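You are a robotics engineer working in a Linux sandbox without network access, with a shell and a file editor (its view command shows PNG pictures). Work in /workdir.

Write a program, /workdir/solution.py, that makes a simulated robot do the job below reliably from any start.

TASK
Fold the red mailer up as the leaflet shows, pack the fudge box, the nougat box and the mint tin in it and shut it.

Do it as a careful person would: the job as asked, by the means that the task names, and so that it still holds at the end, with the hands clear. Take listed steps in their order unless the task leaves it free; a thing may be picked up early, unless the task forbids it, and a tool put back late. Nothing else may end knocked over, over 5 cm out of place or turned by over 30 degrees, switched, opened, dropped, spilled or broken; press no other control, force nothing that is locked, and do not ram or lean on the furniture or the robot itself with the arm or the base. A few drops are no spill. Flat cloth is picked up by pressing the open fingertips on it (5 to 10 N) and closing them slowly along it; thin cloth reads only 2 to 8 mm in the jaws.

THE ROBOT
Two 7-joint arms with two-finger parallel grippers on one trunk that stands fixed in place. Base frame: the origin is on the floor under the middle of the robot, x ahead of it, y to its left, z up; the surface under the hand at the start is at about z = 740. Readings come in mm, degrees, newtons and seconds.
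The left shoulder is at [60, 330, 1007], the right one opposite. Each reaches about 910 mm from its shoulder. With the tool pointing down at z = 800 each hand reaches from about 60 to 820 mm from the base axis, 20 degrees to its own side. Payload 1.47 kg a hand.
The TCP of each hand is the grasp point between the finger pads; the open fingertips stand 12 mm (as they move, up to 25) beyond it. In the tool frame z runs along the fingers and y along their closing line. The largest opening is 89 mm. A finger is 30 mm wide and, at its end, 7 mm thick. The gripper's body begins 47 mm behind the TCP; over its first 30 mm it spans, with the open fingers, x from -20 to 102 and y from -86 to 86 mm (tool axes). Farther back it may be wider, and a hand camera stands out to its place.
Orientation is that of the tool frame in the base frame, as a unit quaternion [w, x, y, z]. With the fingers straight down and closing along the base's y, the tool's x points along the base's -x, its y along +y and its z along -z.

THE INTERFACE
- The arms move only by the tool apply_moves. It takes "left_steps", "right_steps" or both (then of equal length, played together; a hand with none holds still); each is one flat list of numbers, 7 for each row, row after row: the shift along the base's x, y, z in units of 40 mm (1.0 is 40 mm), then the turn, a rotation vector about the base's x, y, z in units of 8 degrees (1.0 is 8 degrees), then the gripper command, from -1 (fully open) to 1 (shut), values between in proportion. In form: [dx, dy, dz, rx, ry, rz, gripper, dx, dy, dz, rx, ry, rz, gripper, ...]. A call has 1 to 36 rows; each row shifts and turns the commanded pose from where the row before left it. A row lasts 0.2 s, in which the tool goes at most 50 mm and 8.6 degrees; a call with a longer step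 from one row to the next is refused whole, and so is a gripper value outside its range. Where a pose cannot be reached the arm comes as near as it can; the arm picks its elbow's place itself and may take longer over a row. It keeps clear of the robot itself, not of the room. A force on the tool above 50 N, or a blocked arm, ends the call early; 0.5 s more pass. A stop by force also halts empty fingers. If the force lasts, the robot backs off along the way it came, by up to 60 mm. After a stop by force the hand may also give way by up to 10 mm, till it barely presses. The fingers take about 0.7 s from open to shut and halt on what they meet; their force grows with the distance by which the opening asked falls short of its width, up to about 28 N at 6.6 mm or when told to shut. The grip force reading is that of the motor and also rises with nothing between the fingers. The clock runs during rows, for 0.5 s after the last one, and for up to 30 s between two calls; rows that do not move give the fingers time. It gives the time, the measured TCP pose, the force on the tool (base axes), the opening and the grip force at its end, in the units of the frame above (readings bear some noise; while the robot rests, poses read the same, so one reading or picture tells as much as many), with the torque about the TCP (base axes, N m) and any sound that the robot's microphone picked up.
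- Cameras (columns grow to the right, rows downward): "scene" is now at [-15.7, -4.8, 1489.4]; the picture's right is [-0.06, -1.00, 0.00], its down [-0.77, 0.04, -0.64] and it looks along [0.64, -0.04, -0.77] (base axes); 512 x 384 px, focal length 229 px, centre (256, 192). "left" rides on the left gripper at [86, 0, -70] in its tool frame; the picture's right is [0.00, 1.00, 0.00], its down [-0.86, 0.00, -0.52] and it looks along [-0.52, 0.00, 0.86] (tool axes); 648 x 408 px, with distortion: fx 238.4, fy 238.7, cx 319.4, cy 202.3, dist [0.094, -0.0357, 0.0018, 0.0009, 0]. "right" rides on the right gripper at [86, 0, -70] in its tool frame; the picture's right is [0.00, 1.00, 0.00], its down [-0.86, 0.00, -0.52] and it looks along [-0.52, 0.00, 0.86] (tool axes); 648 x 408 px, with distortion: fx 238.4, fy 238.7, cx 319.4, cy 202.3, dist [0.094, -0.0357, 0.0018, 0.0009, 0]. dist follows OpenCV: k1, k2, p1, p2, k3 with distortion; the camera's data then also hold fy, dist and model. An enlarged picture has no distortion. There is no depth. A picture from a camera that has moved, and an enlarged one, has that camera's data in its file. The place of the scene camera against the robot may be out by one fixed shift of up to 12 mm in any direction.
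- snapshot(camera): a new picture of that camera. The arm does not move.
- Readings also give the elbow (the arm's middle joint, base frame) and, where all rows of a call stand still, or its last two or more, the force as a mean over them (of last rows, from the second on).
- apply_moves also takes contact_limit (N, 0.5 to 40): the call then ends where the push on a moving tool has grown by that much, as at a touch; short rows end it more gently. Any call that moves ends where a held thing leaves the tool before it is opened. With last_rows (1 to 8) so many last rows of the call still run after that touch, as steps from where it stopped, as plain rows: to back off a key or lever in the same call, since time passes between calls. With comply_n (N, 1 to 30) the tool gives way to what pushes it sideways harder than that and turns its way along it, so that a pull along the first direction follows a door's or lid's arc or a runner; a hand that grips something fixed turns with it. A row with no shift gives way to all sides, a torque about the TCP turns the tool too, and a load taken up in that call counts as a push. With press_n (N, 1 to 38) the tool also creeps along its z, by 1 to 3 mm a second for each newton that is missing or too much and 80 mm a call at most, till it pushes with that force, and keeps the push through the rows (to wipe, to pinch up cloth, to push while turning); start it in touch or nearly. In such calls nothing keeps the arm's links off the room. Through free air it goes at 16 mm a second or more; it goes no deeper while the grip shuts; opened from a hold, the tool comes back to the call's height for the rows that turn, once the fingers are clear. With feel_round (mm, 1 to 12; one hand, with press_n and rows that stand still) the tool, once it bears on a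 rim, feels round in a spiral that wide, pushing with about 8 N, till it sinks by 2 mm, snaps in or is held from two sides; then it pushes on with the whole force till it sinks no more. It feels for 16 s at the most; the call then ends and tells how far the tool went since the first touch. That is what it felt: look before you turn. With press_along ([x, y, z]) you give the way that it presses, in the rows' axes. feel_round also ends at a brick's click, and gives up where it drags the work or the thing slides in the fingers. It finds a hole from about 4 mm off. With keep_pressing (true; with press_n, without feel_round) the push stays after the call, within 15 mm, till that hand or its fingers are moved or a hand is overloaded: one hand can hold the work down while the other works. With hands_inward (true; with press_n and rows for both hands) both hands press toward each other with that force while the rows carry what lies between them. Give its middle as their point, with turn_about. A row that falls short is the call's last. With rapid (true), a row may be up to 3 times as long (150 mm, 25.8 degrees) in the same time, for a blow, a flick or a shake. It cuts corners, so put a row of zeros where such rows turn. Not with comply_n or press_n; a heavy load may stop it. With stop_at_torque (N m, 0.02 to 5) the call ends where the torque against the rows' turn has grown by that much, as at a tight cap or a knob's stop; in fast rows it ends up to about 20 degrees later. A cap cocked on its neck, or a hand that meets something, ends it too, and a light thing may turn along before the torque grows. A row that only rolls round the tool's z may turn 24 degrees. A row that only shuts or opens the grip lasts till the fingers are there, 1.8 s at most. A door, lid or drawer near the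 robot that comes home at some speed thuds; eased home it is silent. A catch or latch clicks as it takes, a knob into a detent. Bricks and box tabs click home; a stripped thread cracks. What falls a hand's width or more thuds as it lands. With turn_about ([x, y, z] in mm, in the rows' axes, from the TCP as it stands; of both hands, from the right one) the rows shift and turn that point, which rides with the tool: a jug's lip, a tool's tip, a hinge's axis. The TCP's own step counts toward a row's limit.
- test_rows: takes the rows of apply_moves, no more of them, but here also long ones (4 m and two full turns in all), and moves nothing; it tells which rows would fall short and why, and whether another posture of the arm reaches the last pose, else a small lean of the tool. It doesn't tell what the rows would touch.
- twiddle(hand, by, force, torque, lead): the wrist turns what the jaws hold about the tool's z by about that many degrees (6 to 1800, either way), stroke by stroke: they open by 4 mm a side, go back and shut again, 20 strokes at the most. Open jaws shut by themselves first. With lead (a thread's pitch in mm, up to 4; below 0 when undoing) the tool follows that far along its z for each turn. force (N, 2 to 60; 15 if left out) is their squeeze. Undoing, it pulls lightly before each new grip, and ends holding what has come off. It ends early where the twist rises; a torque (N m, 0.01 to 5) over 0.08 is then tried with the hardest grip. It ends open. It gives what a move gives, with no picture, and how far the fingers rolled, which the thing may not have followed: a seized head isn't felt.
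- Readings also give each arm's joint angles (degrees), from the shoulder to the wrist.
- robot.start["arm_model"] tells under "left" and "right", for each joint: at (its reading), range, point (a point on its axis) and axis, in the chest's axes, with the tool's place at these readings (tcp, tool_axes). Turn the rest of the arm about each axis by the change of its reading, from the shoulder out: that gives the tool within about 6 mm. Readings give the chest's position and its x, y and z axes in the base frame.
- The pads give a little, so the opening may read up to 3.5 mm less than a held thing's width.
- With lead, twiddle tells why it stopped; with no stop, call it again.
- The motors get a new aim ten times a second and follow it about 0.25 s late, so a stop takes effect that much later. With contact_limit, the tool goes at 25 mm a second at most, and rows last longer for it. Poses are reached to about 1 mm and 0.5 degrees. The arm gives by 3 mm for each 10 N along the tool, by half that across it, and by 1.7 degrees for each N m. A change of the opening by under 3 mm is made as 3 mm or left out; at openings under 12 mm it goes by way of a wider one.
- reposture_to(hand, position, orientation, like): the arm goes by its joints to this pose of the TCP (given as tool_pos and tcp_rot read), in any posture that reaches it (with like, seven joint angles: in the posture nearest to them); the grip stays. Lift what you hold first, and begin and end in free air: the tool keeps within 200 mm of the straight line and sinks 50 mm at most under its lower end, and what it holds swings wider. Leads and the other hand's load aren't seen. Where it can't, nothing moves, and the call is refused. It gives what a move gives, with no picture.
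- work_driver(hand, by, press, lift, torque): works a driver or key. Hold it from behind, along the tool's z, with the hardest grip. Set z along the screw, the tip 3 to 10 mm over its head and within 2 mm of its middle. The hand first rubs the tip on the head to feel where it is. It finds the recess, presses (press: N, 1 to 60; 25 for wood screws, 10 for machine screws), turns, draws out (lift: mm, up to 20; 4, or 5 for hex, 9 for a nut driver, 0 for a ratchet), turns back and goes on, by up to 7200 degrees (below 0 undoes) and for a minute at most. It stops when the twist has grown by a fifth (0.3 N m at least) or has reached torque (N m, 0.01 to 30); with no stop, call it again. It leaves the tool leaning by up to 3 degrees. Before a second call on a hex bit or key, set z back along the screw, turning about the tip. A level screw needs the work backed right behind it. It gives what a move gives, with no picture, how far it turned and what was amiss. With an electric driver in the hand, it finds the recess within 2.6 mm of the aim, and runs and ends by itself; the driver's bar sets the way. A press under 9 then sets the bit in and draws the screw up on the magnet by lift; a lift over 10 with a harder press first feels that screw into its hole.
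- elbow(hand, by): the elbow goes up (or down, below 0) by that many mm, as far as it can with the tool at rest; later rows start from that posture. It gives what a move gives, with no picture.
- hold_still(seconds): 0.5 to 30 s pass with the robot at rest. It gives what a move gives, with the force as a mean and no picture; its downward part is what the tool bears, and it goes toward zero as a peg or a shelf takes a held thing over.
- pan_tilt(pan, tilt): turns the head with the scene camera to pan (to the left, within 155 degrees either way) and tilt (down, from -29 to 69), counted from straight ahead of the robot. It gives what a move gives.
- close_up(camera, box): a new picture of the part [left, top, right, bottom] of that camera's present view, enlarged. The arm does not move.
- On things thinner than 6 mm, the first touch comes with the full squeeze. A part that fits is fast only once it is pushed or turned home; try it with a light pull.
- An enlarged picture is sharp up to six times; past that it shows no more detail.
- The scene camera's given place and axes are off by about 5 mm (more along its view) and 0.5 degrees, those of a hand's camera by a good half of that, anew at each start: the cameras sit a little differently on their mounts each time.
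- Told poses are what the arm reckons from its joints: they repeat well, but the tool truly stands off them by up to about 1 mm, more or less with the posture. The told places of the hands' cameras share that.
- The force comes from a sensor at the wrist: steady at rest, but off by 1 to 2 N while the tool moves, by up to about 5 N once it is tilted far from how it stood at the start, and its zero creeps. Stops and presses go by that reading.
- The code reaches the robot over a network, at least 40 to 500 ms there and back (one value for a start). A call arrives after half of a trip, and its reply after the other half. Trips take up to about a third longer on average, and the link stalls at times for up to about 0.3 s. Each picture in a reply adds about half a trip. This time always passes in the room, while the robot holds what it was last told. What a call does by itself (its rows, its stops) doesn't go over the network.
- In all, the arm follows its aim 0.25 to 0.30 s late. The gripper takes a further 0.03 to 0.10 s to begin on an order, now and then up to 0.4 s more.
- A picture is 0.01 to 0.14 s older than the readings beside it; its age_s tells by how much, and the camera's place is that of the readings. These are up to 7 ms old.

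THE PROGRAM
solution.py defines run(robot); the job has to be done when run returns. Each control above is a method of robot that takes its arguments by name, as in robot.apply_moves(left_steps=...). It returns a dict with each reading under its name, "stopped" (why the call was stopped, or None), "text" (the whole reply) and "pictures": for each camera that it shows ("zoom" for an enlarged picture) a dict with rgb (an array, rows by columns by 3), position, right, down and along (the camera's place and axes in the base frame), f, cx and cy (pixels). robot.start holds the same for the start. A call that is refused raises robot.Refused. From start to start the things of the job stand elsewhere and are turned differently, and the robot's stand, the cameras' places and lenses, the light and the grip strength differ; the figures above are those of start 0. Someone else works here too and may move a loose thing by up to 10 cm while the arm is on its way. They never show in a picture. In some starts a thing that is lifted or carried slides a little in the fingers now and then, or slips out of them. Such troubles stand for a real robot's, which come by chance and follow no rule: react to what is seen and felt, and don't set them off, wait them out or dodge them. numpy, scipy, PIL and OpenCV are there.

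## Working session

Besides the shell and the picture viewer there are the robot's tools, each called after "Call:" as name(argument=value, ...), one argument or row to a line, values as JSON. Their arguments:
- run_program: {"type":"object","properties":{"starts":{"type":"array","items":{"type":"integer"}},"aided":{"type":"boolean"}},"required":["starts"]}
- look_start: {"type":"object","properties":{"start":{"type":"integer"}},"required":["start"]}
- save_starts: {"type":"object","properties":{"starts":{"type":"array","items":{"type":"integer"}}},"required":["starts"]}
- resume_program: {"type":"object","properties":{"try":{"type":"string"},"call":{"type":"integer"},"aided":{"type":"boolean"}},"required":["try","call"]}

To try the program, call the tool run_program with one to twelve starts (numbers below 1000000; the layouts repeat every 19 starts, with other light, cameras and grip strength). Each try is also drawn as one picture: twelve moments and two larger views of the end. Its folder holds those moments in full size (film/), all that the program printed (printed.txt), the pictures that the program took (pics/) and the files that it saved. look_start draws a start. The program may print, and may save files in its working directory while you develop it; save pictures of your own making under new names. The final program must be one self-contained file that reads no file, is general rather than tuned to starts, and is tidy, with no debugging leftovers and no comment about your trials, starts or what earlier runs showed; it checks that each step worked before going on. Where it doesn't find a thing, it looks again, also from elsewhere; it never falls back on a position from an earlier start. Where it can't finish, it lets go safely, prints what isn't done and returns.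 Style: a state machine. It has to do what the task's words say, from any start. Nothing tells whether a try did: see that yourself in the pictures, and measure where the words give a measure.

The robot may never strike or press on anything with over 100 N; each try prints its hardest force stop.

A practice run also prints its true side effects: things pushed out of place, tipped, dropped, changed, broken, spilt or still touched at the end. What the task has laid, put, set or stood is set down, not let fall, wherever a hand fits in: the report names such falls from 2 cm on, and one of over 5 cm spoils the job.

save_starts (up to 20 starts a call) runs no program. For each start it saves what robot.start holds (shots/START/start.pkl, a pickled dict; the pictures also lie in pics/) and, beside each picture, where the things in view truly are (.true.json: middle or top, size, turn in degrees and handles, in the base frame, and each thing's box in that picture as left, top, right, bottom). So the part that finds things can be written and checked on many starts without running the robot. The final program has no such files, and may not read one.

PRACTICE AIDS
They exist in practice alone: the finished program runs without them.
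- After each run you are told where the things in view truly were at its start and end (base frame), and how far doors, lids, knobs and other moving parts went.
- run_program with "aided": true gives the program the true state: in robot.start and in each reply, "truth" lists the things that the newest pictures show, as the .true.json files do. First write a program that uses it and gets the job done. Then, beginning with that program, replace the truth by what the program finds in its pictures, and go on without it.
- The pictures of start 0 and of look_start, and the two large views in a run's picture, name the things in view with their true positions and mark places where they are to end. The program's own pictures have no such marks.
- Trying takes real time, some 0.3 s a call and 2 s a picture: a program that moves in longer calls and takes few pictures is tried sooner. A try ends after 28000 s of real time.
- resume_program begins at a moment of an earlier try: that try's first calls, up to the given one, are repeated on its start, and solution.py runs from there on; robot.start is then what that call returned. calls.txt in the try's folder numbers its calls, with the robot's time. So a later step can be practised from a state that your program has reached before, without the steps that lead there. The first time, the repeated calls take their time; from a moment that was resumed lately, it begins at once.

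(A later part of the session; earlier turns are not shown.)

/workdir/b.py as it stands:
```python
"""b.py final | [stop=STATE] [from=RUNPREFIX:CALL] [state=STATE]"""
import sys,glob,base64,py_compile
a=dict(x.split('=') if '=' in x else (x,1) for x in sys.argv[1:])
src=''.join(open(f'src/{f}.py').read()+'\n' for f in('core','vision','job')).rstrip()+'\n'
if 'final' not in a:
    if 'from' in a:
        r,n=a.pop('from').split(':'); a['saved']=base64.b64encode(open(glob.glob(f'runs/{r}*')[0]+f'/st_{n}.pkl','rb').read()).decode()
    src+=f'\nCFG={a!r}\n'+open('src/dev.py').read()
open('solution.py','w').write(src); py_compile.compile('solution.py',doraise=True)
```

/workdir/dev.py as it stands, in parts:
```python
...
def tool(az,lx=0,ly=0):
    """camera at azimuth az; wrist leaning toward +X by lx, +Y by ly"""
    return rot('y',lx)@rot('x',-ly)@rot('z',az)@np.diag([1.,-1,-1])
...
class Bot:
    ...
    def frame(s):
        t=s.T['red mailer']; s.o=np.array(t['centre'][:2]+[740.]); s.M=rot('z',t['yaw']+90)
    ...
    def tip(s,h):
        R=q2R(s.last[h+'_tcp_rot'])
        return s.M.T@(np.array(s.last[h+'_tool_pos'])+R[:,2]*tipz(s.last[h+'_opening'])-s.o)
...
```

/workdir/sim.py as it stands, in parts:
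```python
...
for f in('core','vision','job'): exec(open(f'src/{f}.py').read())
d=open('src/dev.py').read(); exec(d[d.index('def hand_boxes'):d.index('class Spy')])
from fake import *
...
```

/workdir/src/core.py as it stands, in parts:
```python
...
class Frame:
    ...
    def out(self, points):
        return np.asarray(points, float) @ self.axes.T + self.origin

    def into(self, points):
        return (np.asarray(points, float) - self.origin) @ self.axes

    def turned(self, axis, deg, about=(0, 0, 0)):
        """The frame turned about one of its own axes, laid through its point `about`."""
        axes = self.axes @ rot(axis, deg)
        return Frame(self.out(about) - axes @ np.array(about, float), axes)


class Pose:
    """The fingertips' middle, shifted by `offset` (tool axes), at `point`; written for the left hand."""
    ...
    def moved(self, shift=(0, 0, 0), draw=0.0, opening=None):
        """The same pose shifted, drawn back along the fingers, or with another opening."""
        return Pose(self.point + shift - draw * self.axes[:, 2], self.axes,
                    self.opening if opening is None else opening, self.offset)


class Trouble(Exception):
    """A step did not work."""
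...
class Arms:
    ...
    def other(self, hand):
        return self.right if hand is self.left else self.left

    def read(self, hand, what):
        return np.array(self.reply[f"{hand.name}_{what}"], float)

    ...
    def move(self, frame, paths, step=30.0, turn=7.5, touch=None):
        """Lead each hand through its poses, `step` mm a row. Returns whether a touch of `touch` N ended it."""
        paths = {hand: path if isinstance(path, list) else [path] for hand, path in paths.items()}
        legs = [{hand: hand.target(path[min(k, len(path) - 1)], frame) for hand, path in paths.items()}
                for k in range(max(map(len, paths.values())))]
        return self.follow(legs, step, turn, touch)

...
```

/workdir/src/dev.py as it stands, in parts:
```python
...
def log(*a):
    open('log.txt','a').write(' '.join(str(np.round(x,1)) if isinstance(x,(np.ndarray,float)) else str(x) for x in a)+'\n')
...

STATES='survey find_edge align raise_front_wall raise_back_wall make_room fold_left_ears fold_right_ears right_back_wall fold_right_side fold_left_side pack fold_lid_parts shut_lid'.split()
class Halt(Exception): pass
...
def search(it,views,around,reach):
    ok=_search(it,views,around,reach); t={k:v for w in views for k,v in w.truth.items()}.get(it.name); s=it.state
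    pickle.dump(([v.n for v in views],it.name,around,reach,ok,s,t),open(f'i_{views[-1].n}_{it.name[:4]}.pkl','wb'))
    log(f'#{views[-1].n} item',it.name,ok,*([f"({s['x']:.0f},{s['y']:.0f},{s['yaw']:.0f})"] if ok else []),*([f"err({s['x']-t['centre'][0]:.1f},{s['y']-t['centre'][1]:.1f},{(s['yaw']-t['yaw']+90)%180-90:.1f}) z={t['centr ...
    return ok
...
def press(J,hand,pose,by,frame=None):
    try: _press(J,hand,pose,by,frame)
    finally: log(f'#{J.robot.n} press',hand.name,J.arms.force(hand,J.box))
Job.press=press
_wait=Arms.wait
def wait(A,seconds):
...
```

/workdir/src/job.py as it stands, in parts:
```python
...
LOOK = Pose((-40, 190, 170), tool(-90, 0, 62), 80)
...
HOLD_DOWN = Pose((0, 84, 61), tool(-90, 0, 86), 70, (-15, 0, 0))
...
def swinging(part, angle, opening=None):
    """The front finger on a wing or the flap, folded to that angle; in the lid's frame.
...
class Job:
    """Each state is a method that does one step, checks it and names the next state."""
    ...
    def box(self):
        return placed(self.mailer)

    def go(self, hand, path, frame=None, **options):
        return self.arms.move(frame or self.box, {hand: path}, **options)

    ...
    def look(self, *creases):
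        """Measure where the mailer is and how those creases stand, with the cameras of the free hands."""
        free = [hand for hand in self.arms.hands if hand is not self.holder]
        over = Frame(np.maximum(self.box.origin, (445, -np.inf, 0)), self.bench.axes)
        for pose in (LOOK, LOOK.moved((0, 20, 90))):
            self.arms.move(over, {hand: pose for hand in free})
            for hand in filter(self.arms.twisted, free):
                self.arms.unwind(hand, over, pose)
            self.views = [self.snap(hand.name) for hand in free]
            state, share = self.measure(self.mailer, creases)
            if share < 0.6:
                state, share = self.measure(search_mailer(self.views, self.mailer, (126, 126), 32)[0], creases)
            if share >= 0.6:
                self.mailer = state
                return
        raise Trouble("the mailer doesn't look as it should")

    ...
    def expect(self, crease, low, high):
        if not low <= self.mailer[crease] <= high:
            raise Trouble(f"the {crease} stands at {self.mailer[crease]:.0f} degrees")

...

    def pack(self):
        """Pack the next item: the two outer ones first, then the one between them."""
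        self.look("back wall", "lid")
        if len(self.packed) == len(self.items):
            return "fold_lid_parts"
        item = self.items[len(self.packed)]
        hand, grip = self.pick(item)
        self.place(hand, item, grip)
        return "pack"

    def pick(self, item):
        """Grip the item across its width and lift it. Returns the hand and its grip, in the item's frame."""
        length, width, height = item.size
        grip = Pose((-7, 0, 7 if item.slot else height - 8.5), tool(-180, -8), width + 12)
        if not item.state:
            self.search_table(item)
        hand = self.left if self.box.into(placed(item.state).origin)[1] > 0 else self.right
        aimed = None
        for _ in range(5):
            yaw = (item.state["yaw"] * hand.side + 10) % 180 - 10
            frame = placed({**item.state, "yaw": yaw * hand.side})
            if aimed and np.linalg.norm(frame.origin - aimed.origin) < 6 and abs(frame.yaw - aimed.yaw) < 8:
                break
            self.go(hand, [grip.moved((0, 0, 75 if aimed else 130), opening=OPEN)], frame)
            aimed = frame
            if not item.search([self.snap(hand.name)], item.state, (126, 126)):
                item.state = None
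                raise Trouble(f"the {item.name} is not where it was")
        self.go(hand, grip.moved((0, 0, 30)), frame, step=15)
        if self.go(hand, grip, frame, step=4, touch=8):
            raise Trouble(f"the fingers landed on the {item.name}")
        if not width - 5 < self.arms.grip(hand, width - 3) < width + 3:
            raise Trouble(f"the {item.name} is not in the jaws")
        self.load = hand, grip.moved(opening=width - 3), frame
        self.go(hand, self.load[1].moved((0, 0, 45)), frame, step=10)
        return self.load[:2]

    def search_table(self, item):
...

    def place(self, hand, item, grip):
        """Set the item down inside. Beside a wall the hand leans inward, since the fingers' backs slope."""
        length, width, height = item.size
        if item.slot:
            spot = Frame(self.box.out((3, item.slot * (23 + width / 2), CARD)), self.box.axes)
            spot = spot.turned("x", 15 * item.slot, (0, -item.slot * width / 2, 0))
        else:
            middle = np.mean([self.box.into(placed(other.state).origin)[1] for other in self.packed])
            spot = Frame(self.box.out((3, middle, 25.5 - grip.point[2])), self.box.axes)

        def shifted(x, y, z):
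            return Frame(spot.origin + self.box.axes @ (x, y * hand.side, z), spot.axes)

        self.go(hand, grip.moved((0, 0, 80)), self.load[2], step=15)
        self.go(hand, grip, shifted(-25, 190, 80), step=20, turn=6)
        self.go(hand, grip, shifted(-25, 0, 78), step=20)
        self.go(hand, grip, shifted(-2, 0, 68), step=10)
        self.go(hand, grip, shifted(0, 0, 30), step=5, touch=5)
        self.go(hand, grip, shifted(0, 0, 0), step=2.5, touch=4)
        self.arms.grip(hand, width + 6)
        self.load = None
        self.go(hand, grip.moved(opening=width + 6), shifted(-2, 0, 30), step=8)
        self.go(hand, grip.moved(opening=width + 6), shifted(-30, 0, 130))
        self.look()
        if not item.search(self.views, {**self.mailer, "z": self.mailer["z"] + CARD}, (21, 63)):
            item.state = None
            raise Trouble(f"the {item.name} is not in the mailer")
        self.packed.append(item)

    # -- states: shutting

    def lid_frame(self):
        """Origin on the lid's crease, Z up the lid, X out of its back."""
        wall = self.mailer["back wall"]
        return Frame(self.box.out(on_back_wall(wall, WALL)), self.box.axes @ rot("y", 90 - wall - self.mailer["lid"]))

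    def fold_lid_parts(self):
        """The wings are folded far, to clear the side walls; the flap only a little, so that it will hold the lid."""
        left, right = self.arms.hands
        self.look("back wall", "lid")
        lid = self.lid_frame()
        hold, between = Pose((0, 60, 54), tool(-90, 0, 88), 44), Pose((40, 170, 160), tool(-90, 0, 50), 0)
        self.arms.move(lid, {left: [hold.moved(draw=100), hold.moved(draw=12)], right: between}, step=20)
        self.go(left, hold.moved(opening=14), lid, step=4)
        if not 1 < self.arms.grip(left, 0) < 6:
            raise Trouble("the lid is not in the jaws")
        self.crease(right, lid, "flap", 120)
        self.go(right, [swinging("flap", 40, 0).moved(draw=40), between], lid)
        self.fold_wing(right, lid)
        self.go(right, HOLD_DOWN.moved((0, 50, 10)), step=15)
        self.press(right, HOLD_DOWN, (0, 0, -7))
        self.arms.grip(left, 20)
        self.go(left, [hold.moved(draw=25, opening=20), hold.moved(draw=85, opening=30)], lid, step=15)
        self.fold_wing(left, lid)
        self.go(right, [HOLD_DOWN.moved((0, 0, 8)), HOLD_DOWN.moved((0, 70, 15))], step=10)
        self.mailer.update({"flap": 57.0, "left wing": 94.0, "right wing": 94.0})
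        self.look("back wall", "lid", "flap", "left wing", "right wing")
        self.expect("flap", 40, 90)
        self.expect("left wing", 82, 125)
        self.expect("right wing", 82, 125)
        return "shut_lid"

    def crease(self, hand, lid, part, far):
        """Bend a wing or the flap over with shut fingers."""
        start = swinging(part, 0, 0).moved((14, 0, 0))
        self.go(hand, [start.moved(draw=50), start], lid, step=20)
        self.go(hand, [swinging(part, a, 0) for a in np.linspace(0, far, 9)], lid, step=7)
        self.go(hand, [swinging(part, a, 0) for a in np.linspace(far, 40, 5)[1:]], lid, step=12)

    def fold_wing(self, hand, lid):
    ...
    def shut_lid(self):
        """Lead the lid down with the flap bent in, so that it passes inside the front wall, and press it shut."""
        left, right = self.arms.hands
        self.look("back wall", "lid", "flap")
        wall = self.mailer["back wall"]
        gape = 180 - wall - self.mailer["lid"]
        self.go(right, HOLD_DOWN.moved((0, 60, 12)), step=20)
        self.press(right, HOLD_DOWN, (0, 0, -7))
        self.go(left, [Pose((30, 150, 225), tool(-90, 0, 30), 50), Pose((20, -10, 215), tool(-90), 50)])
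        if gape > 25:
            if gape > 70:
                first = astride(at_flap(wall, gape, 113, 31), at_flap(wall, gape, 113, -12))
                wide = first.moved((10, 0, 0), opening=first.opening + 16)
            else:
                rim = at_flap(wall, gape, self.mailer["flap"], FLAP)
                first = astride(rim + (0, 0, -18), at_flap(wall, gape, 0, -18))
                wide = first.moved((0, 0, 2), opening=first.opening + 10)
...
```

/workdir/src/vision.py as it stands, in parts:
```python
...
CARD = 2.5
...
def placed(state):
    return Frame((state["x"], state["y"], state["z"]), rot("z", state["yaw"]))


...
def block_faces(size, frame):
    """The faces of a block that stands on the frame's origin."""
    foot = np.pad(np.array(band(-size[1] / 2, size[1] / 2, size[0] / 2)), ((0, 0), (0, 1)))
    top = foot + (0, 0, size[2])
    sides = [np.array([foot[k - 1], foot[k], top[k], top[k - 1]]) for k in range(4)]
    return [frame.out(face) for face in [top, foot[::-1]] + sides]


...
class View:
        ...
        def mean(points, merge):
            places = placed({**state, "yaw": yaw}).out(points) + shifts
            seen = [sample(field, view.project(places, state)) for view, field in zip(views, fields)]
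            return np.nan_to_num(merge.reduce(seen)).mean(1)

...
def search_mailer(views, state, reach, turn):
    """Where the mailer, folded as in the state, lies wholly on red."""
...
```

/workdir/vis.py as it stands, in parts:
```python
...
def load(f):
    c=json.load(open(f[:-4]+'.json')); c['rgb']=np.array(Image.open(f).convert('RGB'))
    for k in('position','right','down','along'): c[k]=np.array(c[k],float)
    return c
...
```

```bash
cd /workdir && cp src/job.py src/job_v1.py && python3 - <<'EOF'
import re
s=open('src/job.py').read()

# look(): wider second search
s=s.replace('''        for pose in (LOOK, LOOK.moved((0, 20, 90))):
''','''        for pose, reach, turn in ((LOOK, 126, 32), (LOOK.moved((0, 20, 90)), 266, 64)):
''').replace('''search_mailer(self.views, self.mailer, (126, 126), 32)[0], creases)''','''search_mailer(self.views, self.mailer, (reach, reach), turn)[0], creases)''')

a=s.index('    def pack(self):'); b=s.index('    def pick(self, item):')
s=s[:a]+'''    def pack(self):
        """Pack the next item: the two outer ones first, then the one between them."""
        item = self.items[len(self.packed)]
        if not self.lies_inside(item):
            self.pick(item)
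            self.place(item)
            if not self.lies_inside(item):
                item.state = None
                raise Trouble(f"the {item.name} is not in the mailer")
        for _ in range(3):
            if self.leaves_room(item):
                self.packed.append(item)
                return "pack" if len(self.packed) < len(self.items) else "fold_flap"
            self.nudge(item)
            self.lies_inside(item)
        raise Trouble(f"the {item.name} doesn't lie in its place")

    def lies_inside(self, item):
        self.look("back wall", "lid")
        return item.search(self.views, {**self.mailer, "z": self.mailer["z"] + CARD}, (21, 63))

    def leaves_room(self, item):
        """Whether the item is clear of where the flap, the wings and the middle item go."""
        x, y, _ = self.box.into(block_faces(item.size, placed(item.state))[0]).T
        return x.min() > -40.5 and np.abs(y).max() < 72 and (not item.slot or np.min(item.slot * y) > 18.5)

    def spot(self, item):
        """The frame on the mailer's floor where the item is to lie."""
        if item.slot:
            y = item.slot * (24 + item.size[1] / 2)
        else:
            y = np.mean([self.box.into(placed(other.state).origin)[1] for other in self.packed])
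        return Frame(self.box.out((3, y, CARD)), self.box.axes)

'''+s[b:]

s=s.replace('''        """Grip the item across its width and lift it. Returns the hand and its grip, in the item's frame."""''','''        """Grip the item across its width and lift it."""''')
s=s.replace('''        if not width - 5 < self.arms.grip(hand, width - 3) < width + 3:
            raise Trouble(f"the {item.name} is not in the jaws")
        self.load = hand, grip.moved(opening=width - 3), frame
        self.go(hand, self.load[1].moved((0, 0, 45)), frame, step=10)
        return self.load[:2]
''','''        if self.arms.grip(hand, width - 3) > width + 3:
            raise Trouble(f"the {item.name} sits askew in the jaws")
        self.load = hand, grip.moved(opening=width - 3), frame
        self.carry(item, Frame(frame.origin + (0, 0, 30), frame.axes), step=10)

    def carry(self, item, frame, **options):
        """Bring the item onto that frame. Returns whether it touched something."""
        hand, grip, _ = self.load
        touched = self.go(hand, grip, frame, **options)
        if self.arms.read(hand, "grasp_force") < 8:
            self.load = None
            raise Trouble(f"the {item.name} is not in the jaws")
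        return touched
''')
a=s.index('    def place(self, hand, item, grip):'); b=s.index('    # -- states: shutting')
s=s[:a]+'''    def place(self, item):
        """Set the item down inside. Beside a wall the hand leans inward, since the fingers' backs slope."""
        hand, grip, _ = self.load
        width = item.size[1]
        spot = self.spot(item).turned("x", 15 * item.slot, (0, -item.slot * width / 2, 0))
        beside = 170 * hand.side - self.box.into(spot.origin)[1]

        def shifted(x, y, z):
            return Frame(spot.origin + self.box.axes @ (x, y, z), spot.axes)

        self.carry(item, shifted(-25, beside, 28), step=20, turn=6)
        self.carry(item, shifted(-25, beside, 78), step=20)
        self.carry(item, shifted(-25, 0, 78), step=20)
        self.carry(item, shifted(-2, 0, 68), step=10)
        if self.carry(item, shifted(0, 0, 30), step=5, touch=5):
            raise Trouble(f"the {item.name} met the mailer's rim")
        self.carry(item, shifted(0, 0, 0 if item.slot else 23 - grip.point[2]), step=2.5, touch=4)
        self.arms.grip(hand, width + 6)
        self.load = None
        self.go(hand, grip.moved(opening=width + 6), shifted(-2, 0, 35), step=8)
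        self.go(hand, grip.moved(opening=width + 6), shifted(-30, 0, 130))

    def nudge(self, item):
        """Draw the item to its place with the shut fingers on its top."""
        goal = self.spot(item)
        here = placed({**item.state, "yaw": (item.state["yaw"] - goal.yaw + 90) % 180 - 90 + goal.yaw})
        hand = self.left if self.box.into(here.origin)[1] > 0 else self.right
        top = Pose((-10, 0, item.size[2]), tool(-180, -8), 0)
        self.go(hand, [top.moved((-20, 0, 110)), top.moved((0, 0, 30))], here)
        self.go(hand, top.moved((0, 0, -4)), here, step=3, touch=5)
        top.point[2] = self.arms.tip(hand, here)[2] - 1.5
        self.go(hand, top, here)
        self.go(hand, top, goal, step=3, turn=2)
        self.go(hand, [top.moved((0, 0, 30)), top.moved((-20, 0, 110))], goal, step=15)

'''+s[b:]

a=s.index('    def fold_lid_parts(self):'); b=s.index('    def crease(self, hand')
s=s[:a]+'''    def fold_flap(self):
        """Fold the flap only a little, so that it will hold the lid shut; then the right wing, in the same hold."""
        left, right = self.arms.hands
        self.look("back wall", "lid")
        lid = self.lid_frame()
        hold, between = Pose((0, 60, 54), tool(-90, 0, 88), 44), Pose((40, 170, 160), tool(-90, 0, 50), 0)
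        self.arms.move(lid, {left: [hold.moved(draw=100), hold.moved(draw=12)], right: between}, step=20)
        self.go(left, hold.moved(opening=14), lid, step=4)
        if not 1 < self.arms.grip(left, 0) < 6:
            raise Trouble("the lid is not in the jaws")
        self.crease(right, lid, "flap", 120)
        self.go(right, [swinging("flap", 40, 0).moved(draw=40), between], lid)
        if self.mailer.get("right wing", 0) < 30:
            self.fold_wing(right, lid)
        self.arms.grip(left, 20)
        self.go(left, [hold.moved(draw=25, opening=20), hold.moved(draw=85, opening=30)], lid, step=15)
        self.mailer.update({"flap": 57.0, "right wing": 94.0})
        self.look("back wall", "lid", "flap", "right wing")
        self.expect("flap", 35, 95)
        return "fold_wings"

    def fold_wings(self):
        """The wings have to stand square to the lid to clear the side walls."""
        for hand in self.arms.hands:
            wing, holder = f"{hand.name} wing", self.arms.other(hand)
            if self.mailer.get(wing, 0) < 82:
                self.look("back wall", "lid", wing)
                self.hold_down(holder)
                self.fold_wing(hand, self.lid_frame())
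                self.stop_holding_down(holder)
                self.mailer[wing] = 94.0
                self.look("back wall", "lid", wing)
                self.expect(wing, 82, 125)
        return "shut_lid"

    def hold_down(self, hand):
        self.go(hand, HOLD_DOWN.moved((0, 60, 12)), step=20)
        self.press(hand, HOLD_DOWN, (0, 0, -7))

    def stop_holding_down(self, hand):
        self.go(hand, [HOLD_DOWN.moved((0, 0, 8)), HOLD_DOWN.moved((0, 70, 15))], step=10)

'''+s[b:]
s=s.replace('''        self.go(right, HOLD_DOWN.moved((0, 60, 12)), step=20)
        self.press(right, HOLD_DOWN, (0, 0, -7))
        self.go(left, [Pose((30, 150''','''        self.hold_down(right)
        self.go(left, [Pose((30, 150''')
s=s.replace('''        self.go(right, [HOLD_DOWN.moved((0, 0, 8)), HOLD_DOWN.moved((0, 70, 15))], step=10)
        self.mailer.update({"back wall": 90.0''','''        self.stop_holding_down(right)
        self.mailer.update({"back wall": 90.0''')
open('src/job.py','w').write(s)

d=open('src/dev.py').read()
d=d.replace("pack fold_lid_parts shut_lid","pack fold_flap fold_wings shut_lid")
d=d.replace("_wait=Arms.wait","""_carry=Job.carry
def carry(J,item,frame,**o):
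    h=J.load[0]; t=None
    try: t=_carry(J,item,frame,**o); return t
    finally:
        if t is not False or o.get('step')in(10,2.5): log(f'#{J.robot.n} carry',h.name,'touch',t,'grip',float(J.arms.read(h,'grasp_force')),float(J.arms.read(h,'opening')),'tip',J.arms.tip(h,J.box))
Job.carry=carry
_lr=Job.leaves_room
def leaves_room(J,item):
    r=_lr(J,item); x,y,_=J.box.into(block_faces(item.size,placed(item.state))[0]).T
    log(f'#{J.robot.n} room',item.name,r,np.array([x.min(),x.max(),y.min(),y.max()])); return r
Job.leaves_room=leaves_room
_wait=Arms.wait""")
open('src/dev.py','w').write(d)
EOF
cat sim.py; cat fake.py | head -80
```

```text
"""Offline run of the job on the kinematic fake: joint margins, reach, hand gaps."""
import sys,json,glob
for f in('core','vision','job'): exec(open(f'src/{f}.py').read())
d=open('src/dev.py').read(); exec(d[d.index('def hand_boxes'):d.index('class Spy')])
from fake import *
E=[425,265,468,412,375,478,268,388,315,360,420,262,428,378,315,412,320,268,378]
def truth(s):
    T={}
    for f in glob.glob(f'shots/{s}/pics/*.true.json'):
        for t in json.load(open(f))['things']: T[t['name']]=t
    return T
def simulate(s):
    global fit,search_mailer
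    F=Fake(s); T=truth(s); m=T['red mailer']; J=Job(F); A=J.arms
    true=dict(x=m['centre'][0],y=m['centre'][1],z=740.,yaw=m['yaw']+90)
    J.snap=lambda c:None
    search_mailer=lambda *a:(dict(true),1); fit=lambda v,sh,t,g,*a:(g,1)
    J.measure=lambda g,cr:({**{c:0. for c in cr},**g},1)
    def isearch(it):
        def f(views,around,reach):
            t=T[it.name]; it.state=dict(x=t['centre'][0],y=t['centre'][1],z=740.,yaw=t['yaw']) if reach[0]>30 else {**J.mailer,'y':J.mailer['y']+43*it.slot}; return True
        return f
    for it in J.items: it.search=isearch(it)
    def press(hand,pose,by,frame=None): J.go(hand,[pose.moved((0,0,10)),pose.moved(by)],frame,step=5)
    J.press=press
    g0=A.grip
    def grip(h,o): g0(h,o); return max(o,3)
    A.grip=grip
    def feel(hand,frame):
        J.go(A.other(hand),LOOK.moved((50,0,0)),frame)
        p=Pose((-190,100,-14),tool(-90),0); J.go(hand,[p.moved((0,0,100)),p,p.moved((40,0,0)),p.moved((30,0,100))],frame); return np.array([E[s]-frame.origin[0],100,0])
    J.feel_edge=feel
    state='survey'
    while state!='done':
        F.tag=state; nxt=getattr(J,state)()
        if state=='fold_right_side': J.mailer['back wall']=89.
        if state=='fold_left_ears': J.mailer['back wall']=70.
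        state=nxt
    return F,J
LO=np.array([-175,-116,-175,-3,-175,-95,-175]); HI=np.array([175,118,175,172,175,178,175])
if __name__=='__main__':
  gaps='g' in sys.argv
  for s in [int(a) for a in sys.argv[1:] if a!='g'] or range(19):
    F,J=simulate(s); out={}
    for k,(tag,tr) in enumerate(F.trace):
        for h,(q,p,R,op,err) in tr.items():
            mg=np.minimum(q-LO,HI-q); o=out.setdefault((tag,h[0]),dict(m=999,e=0,r=999,z=9999,w=999))
            if mg.min()<o['m']: o['m']=mg.min(); o['j']=f'q{mg.argmin()+1}={q[mg.argmin()]:.0f}'
            o['e']=max(o['e'],err); P=F.arm[h].fk(q)[2]
            o['r']=min(o['r'],np.hypot(*(P[4]-P[0])[:2])); o['z']=min(o['z'],P[3][2],P[4][2]); o['w']=min(o['w'],abs(q[5]))
        if gaps and k%4==0:
            g=hand_gap(*[(t[1],t[2],t[3]) for t in tr.values()]); o=out[tag,'l']; o['g']=min(o.get('g',999),g)
    print(s,np.round(J.bench.origin[:2]),f'{F.clock:.0f}s',' | '.join(f"{t} {h} "+' '.join([o['j']]*int(o['m']<6)+[f"ERR{o['e']:.0f}"]*int(o['e']>1)+[f"r{o['r']:.0f}"]*int(o['r']<130)+[f"z{o['z']:.0f}"]*int(o['z']<810)+[f"gap{o.get('g',0):.0f}"]*int(o.get('g',99)<10)) for (t,h),o in out.items() if o['m']<6 or o['e']>1 or o['r']<130 or o['z']<810 or o.get('g',99)<10),flush=True)
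"""Offline stand-in: kinematics only."""
import pickle, numpy as np
from scipy.spatial.transform import Rotation as Ro
CH=np.array([0,0,1007.])
def rodr(a,t):
    K=np.array([[0,-a[2],a[1]],[a[2],0,-a[0]],[-a[1],a[0],0]]); return np.eye(3)+np.sin(t)*K+(1-np.cos(t))*K@K
class Arm:
    def __init__(s,m):
        s.at=np.array(m['at']); s.rng=np.array(m['range']); s.pt=np.array(m['point'])+CH; s.ax=np.array(m['axis']); s.ax/=np.linalg.norm(s.ax,axis=1)[:,None]
        s.tcp=np.array(m['tcp'])+CH; s.R0=Ro.from_matrix(np.array(m['tool_axes']).T).as_matrix(); s.q=s.at.copy(); s.p,s.R=s.fk(s.q)[:2]; s.op=88.9
    def fk(s,q):
        R=np.eye(3); t=np.zeros(3); P=[];A=[]
        for k in range(7):
            p=R@s.pt[k]+t; a=R@s.ax[k]; P.append(p); A.append(a)
            D=rodr(a,np.radians(q[k]-s.at[k])); R=D@R; t=D@(t-p)+p
        return R@s.tcp+t,R@s.R0,np.array(P),np.array(A)
    def ik(s,q,p,R,like=None,n=30):
        q=q.copy()
        for it in range(n):
            cp,cR,P,A=s.fk(q); e=np.r_[(p-cp)/1000,Ro.from_matrix(R@cR.T).as_rotvec()*.3]
            if np.abs(e).max()<2e-5 and (like is None or it>n-8): break
            Jm=np.vstack([np.cross(A,cp-P).T/1000,A.T*.3]); free=np.ones(7,bool)
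            e=e*min(1,.08/np.linalg.norm(e))
            for _ in range(4):
                Jf=Jm*free; Pi=Jf.T@np.linalg.inv(Jf@Jf.T+1e-5*np.eye(6)); d=np.degrees(Pi@e)
                if like is not None and it<n-10: d+=(np.diag(free*1.)-Pi@Jf)@np.clip((like-q)*.3,-8,8)
                bad=free&(((q<=s.rng[:,0])&(d<0))|((q>=s.rng[:,1])&(d>0)))
                if not bad.any(): break
                free&=~bad
            q=np.clip(q+d,s.rng[:,0],s.rng[:,1])
        cp,cR,_,_=s.fk(q)
        return q,np.linalg.norm(p-cp)+np.degrees(np.linalg.norm(Ro.from_matrix(R@cR.T).as_rotvec()))
class Fake:
    class Refused(Exception): pass
    def __init__(s,start):
        s.s0=pickle.load(open(f'/workdir/shots/{start}/start.pkl','rb')); s.arm={h:Arm(s.s0['arm_model'][h]) for h in('left','right')}
        s.clock=0; s.trace=[]; s.tag=''; s.start={**s.s0,**s.reply(),'pictures':s.s0['pictures']}
    def reply(s):
        r={'stopped':None,'text':'','clock':s.clock,'pictures':{}}
        for h,a in s.arm.items():
            x,y,z,w=Ro.from_matrix(a.R).as_quat()
            r.update({h+'_tool_pos':a.p.copy(),h+'_tcp_rot':[w,x,y,z],h+'_opening':a.op,h+'_grasp_force':0,h+'_ft_force':np.zeros(3),h+'_joint angles':a.q.copy()})
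        return r
    def note(s,err):
        s.trace.append((s.tag,{h:(a.q.copy(),a.p.copy(),a.R.copy(),a.op,err.get(h,0)) for h,a in s.arm.items()}))
    def apply_moves(s,**kw):
        rows={h:np.reshape(kw[h+'_steps'],(-1,7)) for h in s.arm if h+'_steps' in kw}
        for k in range(len(next(iter(rows.values())))):
            err={}
            for h,r in rows.items():
                a=s.arm[h]; a.p=a.p+r[k,:3]*40; a.R=Ro.from_rotvec(np.radians(r[k,3:6]*8)).as_matrix()@a.R; a.op=(1-r[k,6])*88.9/2
                q,err[h]=a.ik(a.q,a.p,a.R); a.q=q if err[h]<3 else a.q
            s.note(err); s.clock+=.2
        s.clock+=.7
        return s.reply()
    def reposture_to(s,hand,position,orientation,like):
        a=s.arm[hand]; w,x,y,z=orientation; a.p=np.array(position); a.R=Ro.from_quat([x,y,z,w]).as_matrix(); like=np.array(like,float)
        a.q,e=a.ik(like,a.p,a.R,like,80); s.note({hand:e}); s.clock+=3
        return s.reply()
    def hold_still(s,seconds): s.clock+=seconds; return s.reply()
    def snapshot(s,camera): return s.reply()
    def close_up(s,**k): return s.reply()
    def pan_tilt(s,**k): return s.reply()
```

```bash
cd /workdir && grep -n "def " src/job.py | sed -n 25,80p && python3 - <<'EOF'
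s=open('sim.py').read()
s=s.replace("""            t=T[it.name]; it.state=dict(x=t['centre'][0],y=t['centre'][1],z=740.,yaw=t['yaw']) if reach[0]>30 else {**J.mailer,'y':J.mailer['y']+43*it.slot}; return True""",
"""            t=T[it.name]
            if reach[0]>30: it.state=dict(x=t['centre'][0],y=t['centre'][1],z=740.,yaw=t['yaw']); return True
            if it in done: it.state={**J.mailer,'z':742.5,'x':J.mailer['x']+(3 if done.count(it)>1 else -8),'y':J.mailer['y']+43*it.slot}
            return it in done""")
s=s.replace("    def isearch(it):","""    done=[]; p0=J.place; n0=J.nudge
    J.place=lambda it:(p0(it),done.append(it)); J.nudge=lambda it:(n0(it),done.append(it))
    r0=A.read; A.read=lambda h,w:np.array(25.) if w=='grasp_force' else r0(h,w)
    def isearch(it):""")
open('sim.py','w').write(s)
EOF
time python3 sim.py g 2>&1 | cut -c1-400
```

```text
213:    def look(self, *creases):
230:    def measure(self, guess, creases):
238:    def expect(self, crease, low, high):
244:    def survey(self):
271:    def find_edge(self):
284:    def feel_edge(self, hand, frame):
298:    def align(self):
318:    def raise_front_wall(self):
340:    def raise_back_wall(self):
366:    def tip_onto(self, holder, lifter, peg):
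379:    def make_room(self):
391:    def fold_left_ears(self):
395:    def fold_right_ears(self):
399:    def fold_ears(self, hand):
417:    def right_back_wall(self):
431:    def fold_right_side(self):
435:    def fold_left_side(self):
440:    def fold_side(self, hand):
471:    def pack(self):
488:    def lies_inside(self, item):
492:    def leaves_room(self, item):
497:    def spot(self, item):
505:    def pick(self, item):
531:    def carry(self, item, frame, **options):
540:    def search_table(self, item):
549:    def put_back(self):
555:    def place(self, item):
562:        def shifted(x, y, z):
577:    def nudge(self, item):
592:    def lid_frame(self):
597:    def fold_flap(self):
618:    def fold_wings(self):
632:    def hold_down(self, hand):
636:    def stop_holding_down(self, hand):
639:    def crease(self, hand, lid, part, far):
646:    def fold_wing(self, hand, lid):
655:    def shut_lid(self):
688:def run(robot):
0 [497. -38.] 620s 
1 [337.   0.] 645s find_edge l q4=168 | align l q4=170 | align r q4=170 | raise_front_wall l q3=175 | raise_back_wall l q4=166 | make_room l q3=175 | pack r q7=-174
2 [540.   0.] 612s 
3 [484. -37.] 632s 
4 [447.  -1.] 631s 
5 [550.   0.] 615s fold_right_side r q7=-169
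6 [340.  99.] 653s find_edge l q4=168 | align l q4=171 | align r q3=175 | raise_back_wall r q3=175 | make_room r q3=173 | pack r q7=-175
7 [460.  83.] 626s 
8 [387. -21.] 649s align r q4=166 | raise_front_wall l q3=175 | raise_back_wall l q3=174 | make_room l q3=169
9 [432. 108.] 647s fold_left_side l q7=-170
10 [492. 103.] 629s fold_left_side l q7=-170
11 [334.  95.] 656s find_edge l q4=167 | align l q4=172 | raise_back_wall r q3=175 | make_room r q3=175 | pack r q3=175
12 [ 500. -133.] 624s fold_right_side r q7=-171 | pack r q7=-170
13 [450.  21.] 629s 
14 [387.   0.] 642s align l q3=170 | raise_front_wall l q3=175 | raise_back_wall l q3=169 | make_room l q3=169
15 [484.  47.] 621s 
16 [392. -74.] 641s raise_back_wall l q3=174 | fold_right_side r q7=-175
17 [340.   0.] 646s find_edge r q3=175 | align l q4=166 | align r q3=175 | raise_front_wall l q3=175 | make_room l q3=175 | pack r q7=-175
18 [450.  24.] 629s 
real	2m11.939s
user	2m9.794s
sys	0m1.684s
```

```bash
cd /workdir && python3 b.py
```

```text
(no output)
```

Call:
run_program(
  starts=[4,5,6,12],
  aided=true,
)

```text
start 4: the program ran to its end; ended at 537 s after 277 calls; force stops 0; side effects: none; picture: runs/043_start4/film.png
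truly, at the start (base frame, mm): red mailer middle [467.0, -27.0, 741.0], turned -93.0 degrees; fudge box middle [488.0, -294.0, 750.0], turned -120.0 degrees; red mailer inside top [471.0, -28.0, 743.0], turned -93.0 degrees; nougat box middle [579.0, 291.0, 749.0], turned 122.0 degrees; mint tin middle [584.0, -289.0, 749.0], turned -118.0 degrees; red mailer left inner wall middle [476.0, 154.0, 741.0], turned to -0.0 degrees (shut 90.0, open 0.0); red mailer left wall top middle [474.0, 122.0, 741.0], turned to -0.0 degrees (shut 90.0, open 0.0); red mailer left outer wall middle [473.0, 90.0, 741.0], turned to -0.0 degrees (shut 90.0, open 0.0); red mailer left front ear middle [398.0, 81.0, 741.0], turned to -0.0 degrees (shut 90.0, open 0.0); red mailer right inner wall middle [458.0, -209.0, 741.0], turned to -0.0 degrees (shut 90.0, open 0.0); red mailer right wall top middle [460.0, -177.0, 741.0], turned to -0.0 degrees (shut 90.0, open 0.0); red mailer right outer wall middle [461.0, -145.0, 741.0], turned to -0.0 degrees (shut 90.0, open 0.0); red mailer right front ear middle [388.0, -129.0, 741.0], turned to -0.0 degrees (shut 90.0, open 0.0); red mailer left back ear middle [546.0, 74.0, 741.0], turned to 0.0 degrees (shut 90.0, open 0.0); red mailer right back ear middle [536.0, -136.0, 741.0], turned to 0.0 degrees (shut 90.0, open 0.0); red mailer front wall middle [392.0, -24.0, 741.0], turned to -0.0 degrees (shut 90.0, open 0.0)
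truly, at the end (base frame, mm): red mailer middle [446.0, 2.0, 741.0], turned -90.0 degrees; fudge box middle [488.0, -294.0, 750.0], turned -123.0 degrees; red mailer inside top [450.0, 2.0, 743.0], turned -90.0 degrees; nougat box middle [579.0, 291.0, 749.0], turned 122.0 degrees; mint tin middle [584.0, -289.0, 749.0], turned -118.0 degrees; red mailer left lid wing middle [494.0, 100.0, 844.0], turned to 0.1 degrees (shut 90.0, open 0.0); red mailer left wall top middle [446.0, 87.0, 800.0], turned to 81.0 degrees (shut 90.0, open 0.0); red mailer right lid wing middle [495.0, -96.0, 844.0], turned to -0.7 degrees (shut 90.0, open 0.0); red mailer tuck flap middle [493.0, 2.0, 915.0], turned to 1.2 degrees (shut 90.0, open 0.0); red mailer left outer wall middle [446.0, 91.0, 771.0], turned to 89.6 degrees (shut 90.0, open 0.0); red mailer left inner wall middle [446.0, 84.0, 772.0], turned to 98.2 degrees (shut 90.0, open 0.0); red mailer lid middle [494.0, 2.0, 844.0], turned to 2.5 degrees (shut 90.0, open 0.0); red mailer right wall top middle [447.0, -83.0, 801.0], turned to 72.7 degrees (shut 90.0, open 0.0); red mailer right back ear middle [474.0, -83.0, 770.0], turned to 89.4 degrees (shut 90.0, open 0.0); red mailer right outer wall middle [447.0, -86.0, 771.0], turned to 89.8 degrees (shut 90.0, open 0.0); red mailer right inner wall middle [447.0, -79.0, 773.0], turned to 106.3 degrees (shut 90.0, open 0.0)
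truly, parts that move: red mailer left inner wall turns from 90 (shut) to 0 (open) degrees: -0 at the start, -0 to 110.5 on the way, 98.2 at the end; red mailer left wall top turns from 90 (shut) to 0 (open) degrees: -0 at the start, -0.3 to 81 on the way, 81 at the end; red mailer left outer wall turns from 90 (shut) to 0 (open) degrees: -0 at the start, -0 to 90.4 on the way, 89.6 at the end; red mailer left front ear turns from 90 (shut) to 0 (open) degrees: -0 at the start, -2.5 to 149.3 on the way, 89.4 at the end; red mailer right inner wall turns from 90 (shut) to 0 (open) degrees: -0 at the start, -0 to 110.7 on the way, 106.3 at the end; red mailer right wall top turns from 90 (shut) to 0 (open) degrees: -0 at the start, -0 to 77.3 on the way, 72.7 at the end; red mailer right outer wall turns from 90 (shut) to 0 (open) degrees: -0 at the start, -0 to 90.5 on the way, 89.8 at the end; red mailer right front ear turns from 90 (shut) to 0 (open) degrees: -0 at the start, -2.5 to 150.9 on the way, 89.4 at the end
pack: the fudge box is not in the jaws
pack: the fudge box is not in the jaws
pack: the fudge box is not in the jaws
pack: the fudge box is not in the jaws
pack: the fudge box is not in the jaws
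pack: the fudge box is not in the jaws
Not done: pack and all that follows. The mailer is not shut.

start 5: the program ran to its end; ended at 539 s after 265 calls; force stops 0; side effects: none; picture: runs/043_start5/film.png
truly, at the start (base frame, mm): red mailer middle [591.0, -35.0, 741.0], turned -94.0 degrees; fudge box middle [580.0, -343.0, 750.0], turned -88.0 degrees; red mailer inside top [595.0, -35.0, 743.0], turned -94.0 degrees; nougat box middle [678.0, 312.0, 749.0], turned -101.0 degrees; mint tin middle [700.0, -335.0, 749.0], turned -85.0 degrees; red mailer left front ear middle [525.0, 76.0, 741.0], turned to -0.0 degrees (shut 90.0, open 0.0); red mailer left inner wall middle [605.0, 146.0, 741.0], turned to -0.0 degrees (shut 90.0, open 0.0); red mailer left wall top middle [603.0, 115.0, 741.0], turned to -0.0 degrees (shut 90.0, open 0.0); red mailer left outer wall middle [600.0, 82.0, 741.0], turned to -0.0 degrees (shut 90.0, open 0.0); red mailer right front ear middle [509.0, -134.0, 741.0], turned to -0.0 degrees (shut 90.0, open 0.0); red mailer front wall middle [516.0, -29.0, 741.0], turned to 0.0 degrees (shut 90.0, open 0.0); red mailer right inner wall middle [577.0, -216.0, 741.0], turned to -0.0 degrees (shut 90.0, open 0.0); red mailer right wall top middle [579.0, -184.0, 741.0], turned to -0.0 degrees (shut 90.0, open 0.0); red mailer right outer wall middle [582.0, -152.0, 741.0], turned to -0.0 degrees (shut 90.0, open 0.0); red mailer left back ear middle [673.0, 64.0, 741.0], turned to 0.0 degrees (shut 90.0, open 0.0); red mailer right back ear middle [656.0, -145.0, 741.0], turned to 0.0 degrees (shut 90.0, open 0.0)
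truly, at the end (base frame, mm): red mailer middle [528.0, -10.0, 741.0], turned -90.0 degrees; fudge box middle [580.0, -343.0, 750.0], turned -88.0 degrees; red mailer inside top [532.0, -10.0, 743.0], turned -90.0 degrees; nougat box middle [678.0, 312.0, 749.0], turned -101.0 degrees; mint tin middle [700.0, -335.0, 749.0], turned -85.0 degrees; red mailer tuck flap middle [576.0, -10.0, 915.0], turned to 1.2 degrees (shut 90.0, open 0.0); red mailer left lid wing middle [575.0, 88.0, 844.0], turned to 0.0 degrees (shut 90.0, open 0.0); red mailer right lid wing middle [577.0, -108.0, 844.0], turned to -1.2 degrees (shut 90.0, open 0.0); red mailer lid middle [576.0, -10.0, 844.0], turned to 0.1 degrees (shut 90.0, open 0.0); red mailer right wall top middle [528.0, -96.0, 800.0], turned to 83.3 degrees (shut 90.0, open 0.0); red mailer right inner wall middle [528.0, -92.0, 772.0], turned to 95.9 degrees (shut 90.0, open 0.0); red mailer right outer wall middle [528.0, -99.0, 771.0], turned to 89.5 degrees (shut 90.0, open 0.0); red mailer left front ear middle [484.0, 94.0, 769.0], turned to 8.3 degrees (shut 90.0, open 0.0); red mailer left back ear middle [557.0, 84.0, 769.0], turned to 61.2 degrees (shut 90.0, open 0.0); red mailer right back ear middle [555.0, -95.0, 769.0], turned to 89.4 degrees (shut 90.0, open 0.0); red mailer front wall middle [482.0, -11.0, 770.0], turned to 91.3 degrees (shut 90.0, open 0.0)
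truly, parts that move: red mailer left front ear turns from 90 (shut) to 0 (open) degrees: -0 at the start, -5.2 to 23 on the way, 8.3 at the end; red mailer left inner wall turns from 90 (shut) to 0 (open) degrees: -0 at the start, -0.9 to 7.7 on the way, -0.4 at the end; red mailer left wall top turns from 90 (shut) to 0 (open) degrees: -0 at the start, -0.3 to 19.1 on the way, 17.1 at the end; red mailer left outer wall turns from 90 (shut) to 0 (open) degrees: -0 at the start, -0.5 to 3.6 on the way, 0 at the end; red mailer right front ear turns from 90 (shut) to 0 (open) degrees: -0 at the start, -5.2 to 150.2 on the way, 89.4 at the end; red mailer front wall turns from 90 (shut) to 0 (open) degrees: 0 at the start, 0 to 137.3 on the way, 91.3 at the end; red mailer right inner wall turns from 90 (shut) to 0 (open) degrees: -0 at the start, -0 to 110.9 on the way, 95.9 at the end; red mailer right wall top turns from 90 (shut) to 0 (open) degrees: -0 at the start, -0 to 83.3 on the way, 83.3 at the end
fold left side: the fingers met nothing to press on
fold left side: the fingers met nothing to press on
fold left side: the fingers met nothing to press on
Not done: fold left side and all that follows. The mailer is not shut.

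start 6: the program ran to its end; ended at 529 s after 255 calls; force stops 0; side effects: none; picture: runs/043_start6/film.png
truly, at the start (base frame, mm): red mailer middle [401.0, 128.0, 741.0], turned -112.0 degrees; fudge box middle [401.0, -189.0, 750.0], turned -92.0 degrees; red mailer inside top [405.0, 127.0, 743.0], turned -112.0 degrees; nougat box middle [439.0, 406.0, 749.0], turned -97.0 degrees; mint tin middle [473.0, -203.0, 749.0], turned -75.0 degrees; red mailer left outer wall middle [445.0, 237.0, 741.0], turned to -0.0 degrees (shut 90.0, open 0.0); red mailer left front ear middle [372.0, 253.0, 741.0], turned to -0.0 degrees (shut 90.0, open 0.0); red mailer right inner wall middle [334.0, -40.0, 741.0], turned to -0.0 degrees (shut 90.0, open 0.0); red mailer left wall top middle [457.0, 267.0, 741.0], turned to -0.0 degrees (shut 90.0, open 0.0); red mailer right wall top middle [345.0, -11.0, 741.0], turned to -0.0 degrees (shut 90.0, open 0.0); red mailer right back ear middle [431.0, 3.0, 741.0], turned to 0.0 degrees (shut 90.0, open 0.0); red mailer left back ear middle [509.0, 198.0, 741.0], turned to 0.0 degrees (shut 90.0, open 0.0); red mailer front wall middle [332.0, 156.0, 741.0], turned to 0.0 degrees (shut 90.0, open 0.0); red mailer right outer wall middle [357.0, 19.0, 741.0], turned to -0.0 degrees (shut 90.0, open 0.0); red mailer left inner wall middle [469.0, 296.0, 741.0], turned to -0.0 degrees (shut 90.0, open 0.0); red mailer back wall middle [472.0, 100.0, 741.0], turned to -0.0 degrees (shut 90.0, open 0.0)
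truly, at the end (base frame, mm): red mailer middle [467.0, 108.0, 741.0], turned -90.0 degrees; fudge box middle [401.0, -189.0, 750.0], turned -92.0 degrees; red mailer inside top [471.0, 108.0, 743.0], turned -90.0 degrees; nougat box middle [439.0, 406.0, 749.0], turned -97.0 degrees; mint tin middle [473.0, -203.0, 749.0], turned -75.0 degrees; red mailer tuck flap middle [557.0, 108.0, 909.0], turned to 1.3 degrees (shut 90.0, open 0.0); red mailer right lid wing middle [539.0, 10.0, 841.0], turned to 0.0 degrees (shut 90.0, open 0.0); red mailer lid middle [539.0, 108.0, 841.0], turned to 0.2 degrees (shut 90.0, open 0.0); red mailer left lid wing middle [540.0, 206.0, 841.0], turned to 0.0 degrees (shut 90.0, open 0.0); red mailer left front ear middle [431.0, 194.0, 774.0], turned to 87.3 degrees (shut 90.0, open 0.0); red mailer right back ear middle [501.0, 17.0, 773.0], turned to 74.5 degrees (shut 90.0, open 0.0); red mailer right front ear middle [412.0, 3.0, 768.0], turned to -0.2 degrees (shut 90.0, open 0.0); red mailer front wall middle [411.0, 108.0, 769.0], turned to 72.4 degrees (shut 90.0, open 0.0); red mailer back wall middle [521.0, 108.0, 770.0], turned to 75.1 degrees (shut 90.0, open 0.0); red mailer left back ear middle [501.0, 194.0, 773.0], turned to 84.6 degrees (shut 90.0, open 0.0); red mailer right outer wall middle [466.0, -10.0, 742.0], turned to 0.0 degrees (shut 90.0, open 0.0)
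truly, parts that move: red mailer left outer wall turns from 90 (shut) to 0 (open) degrees: -0 at the start, -0 to 6.9 on the way, 0.7 at the end; red mailer left front ear turns from 90 (shut) to 0 (open) degrees: -0 at the start, -0.7 to 149.9 on the way, 87.3 at the end; red mailer right inner wall turns from 90 (shut) to 0 (open) degrees: -0 at the start, -0.9 to 7.7 on the way, -0.1 at the end; red mailer left wall top turns from 90 (shut) to 0 (open) degrees: -0 at the start, -0 to 0.5 on the way, 0.5 at the end; red mailer right wall top turns from 90 (shut) to 0 (open) degrees: -0 at the start, -0.4 to 19.6 on the way, 18 at the end; red mailer right back ear turns from 90 (shut) to 0 (open) degrees: 0 at the start, -4.7 to 127.7 on the way, 74.5 at the end; red mailer left back ear turns from 90 (shut) to 0 (open) degrees: 0 at the start, -1.2 to 146.9 on the way, 84.6 at the end; red mailer front wall turns from 90 (shut) to 0 (open) degrees: 0 at the start, 0 to 134.6 on the way, 72.4 at the end
fold right side: the fingers met nothing to press on
fold right side: the fingers met nothing to press on
fold right side: the fingers met nothing to press on
Not done: fold right side and all that follows. The mailer is not shut.

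start 12: the program ran to its end; ended at 556 s after 231 calls; force stops 0; side effects: none; picture: runs/043_start12/film.png
truly, at the start (base frame, mm): red mailer middle [567.0, -141.0, 741.0], turned -75.0 degrees; fudge box middle [555.0, -413.0, 750.0], turned -98.0 degrees; red mailer inside top [570.0, -140.0, 743.0], turned -75.0 degrees; nougat box middle [607.0, 144.0, 749.0], turned -82.0 degrees; mint tin middle [623.0, -404.0, 749.0], turned -103.0 degrees; red mailer left inner wall middle [519.0, 34.0, 741.0], turned to -0.0 degrees (shut 90.0, open 0.0); red mailer left wall top middle [528.0, 4.0, 741.0], turned to -0.0 degrees (shut 90.0, open 0.0); red mailer left outer wall middle [536.0, -28.0, 741.0], turned to -0.0 degrees (shut 90.0, open 0.0); red mailer left front ear middle [468.0, -59.0, 741.0], turned to -0.0 degrees (shut 90.0, open 0.0); red mailer left back ear middle [611.0, -21.0, 741.0], turned to 0.0 degrees (shut 90.0, open 0.0); red mailer front wall middle [494.0, -161.0, 741.0], turned to 0.0 degrees (shut 90.0, open 0.0); red mailer left lid wing middle [685.0, -8.0, 741.0], turned to 0.0 degrees (shut 90.0, open 0.0); red mailer right front ear middle [523.0, -262.0, 741.0], turned to -0.0 degrees (shut 90.0, open 0.0); red mailer back wall middle [640.0, -121.0, 741.0], turned to -0.0 degrees (shut 90.0, open 0.0); red mailer right inner wall middle [614.0, -316.0, 741.0], turned to -0.0 degrees (shut 90.0, open 0.0); red mailer right wall top middle [606.0, -286.0, 741.0], turned to -0.0 degrees (shut 90.0, open 0.0)
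truly, at the end (base frame, mm): red mailer middle [479.0, -133.0, 741.0], turned -91.0 degrees; fudge box middle [555.0, -360.0, 750.0], turned -96.0 degrees; red mailer inside top [483.0, -133.0, 743.0], turned -91.0 degrees; nougat box middle [607.0, 144.0, 749.0], turned -82.0 degrees; mint tin middle [623.0, -404.0, 749.0], turned -103.0 degrees; red mailer right lid wing middle [550.0, -232.0, 841.0], turned to -1.1 degrees (shut 90.0, open 0.0); red mailer left lid wing middle [552.0, -36.0, 841.0], turned to 0.0 degrees (shut 90.0, open 0.0); red mailer right inner wall middle [477.0, -313.0, 751.0], turned to -0.8 degrees (shut 90.0, open 0.0); red mailer right front ear middle [424.0, -238.0, 768.0], turned to -1.2 degrees (shut 90.0, open 0.0); red mailer left front ear middle [426.0, -28.0, 768.0], turned to -1.0 degrees (shut 90.0, open 0.0); red mailer left inner wall middle [481.0, 48.0, 743.0], turned to 0.4 degrees (shut 90.0, open 0.0); red mailer tuck flap middle [566.0, -134.0, 910.0], turned to 1.2 degrees (shut 90.0, open 0.0); red mailer right wall top middle [477.0, -283.0, 743.0], turned to 16.4 degrees (shut 90.0, open 0.0); red mailer right back ear middle [512.0, -220.0, 773.0], turned to 86.3 degrees (shut 90.0, open 0.0); red mailer left wall top middle [481.0, 16.0, 742.0], turned to 1.2 degrees (shut 90.0, open 0.0); red mailer left back ear middle [514.0, -48.0, 773.0], turned to 88.9 degrees (shut 90.0, open 0.0)
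truly, parts that move: red mailer left inner wall turns from 90 (shut) to 0 (open) degrees: -0 at the start, -0 to 0.4 on the way, 0.4 at the end; red mailer left wall top turns from 90 (shut) to 0 (open) degrees: -0 at the start, -0.3 to 3.2 on the way, 1.2 at the end; red mailer left outer wall turns from 90 (shut) to 0 (open) degrees: -0 at the start, -0 to 3.5 on the way, 0.6 at the end; red mailer left front ear turns from 90 (shut) to 0 (open) degrees: -0 at the start, -2 to 10.5 on the way, -1 at the end; red mailer left back ear turns from 90 (shut) to 0 (open) degrees: 0 at the start, -4.2 to 151.2 on the way, 88.9 at the end; red mailer front wall turns from 90 (shut) to 0 (open) degrees: 0 at the start, 0 to 135.4 on the way, 75.4 at the end; red mailer left lid wing turns from 90 (shut) to 0 (open) degrees: 0 at the start, 0 to 0 on the way, 0 at the end; red mailer right front ear turns from 90 (shut) to 0 (open) degrees: -0 at the start, -2 to 8.4 on the way, -1.2 at the end
fold left ears: the left back ear stands at -2 degrees
fold right ears: the right back ear stands at -0 degrees
fold right side: the fingers met nothing to press on
fold right side: the mailer doesn't look as it should
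fold right side: the mailer doesn't look as it should
Not done: fold right side and all that follows. The mailer is not shut.
```

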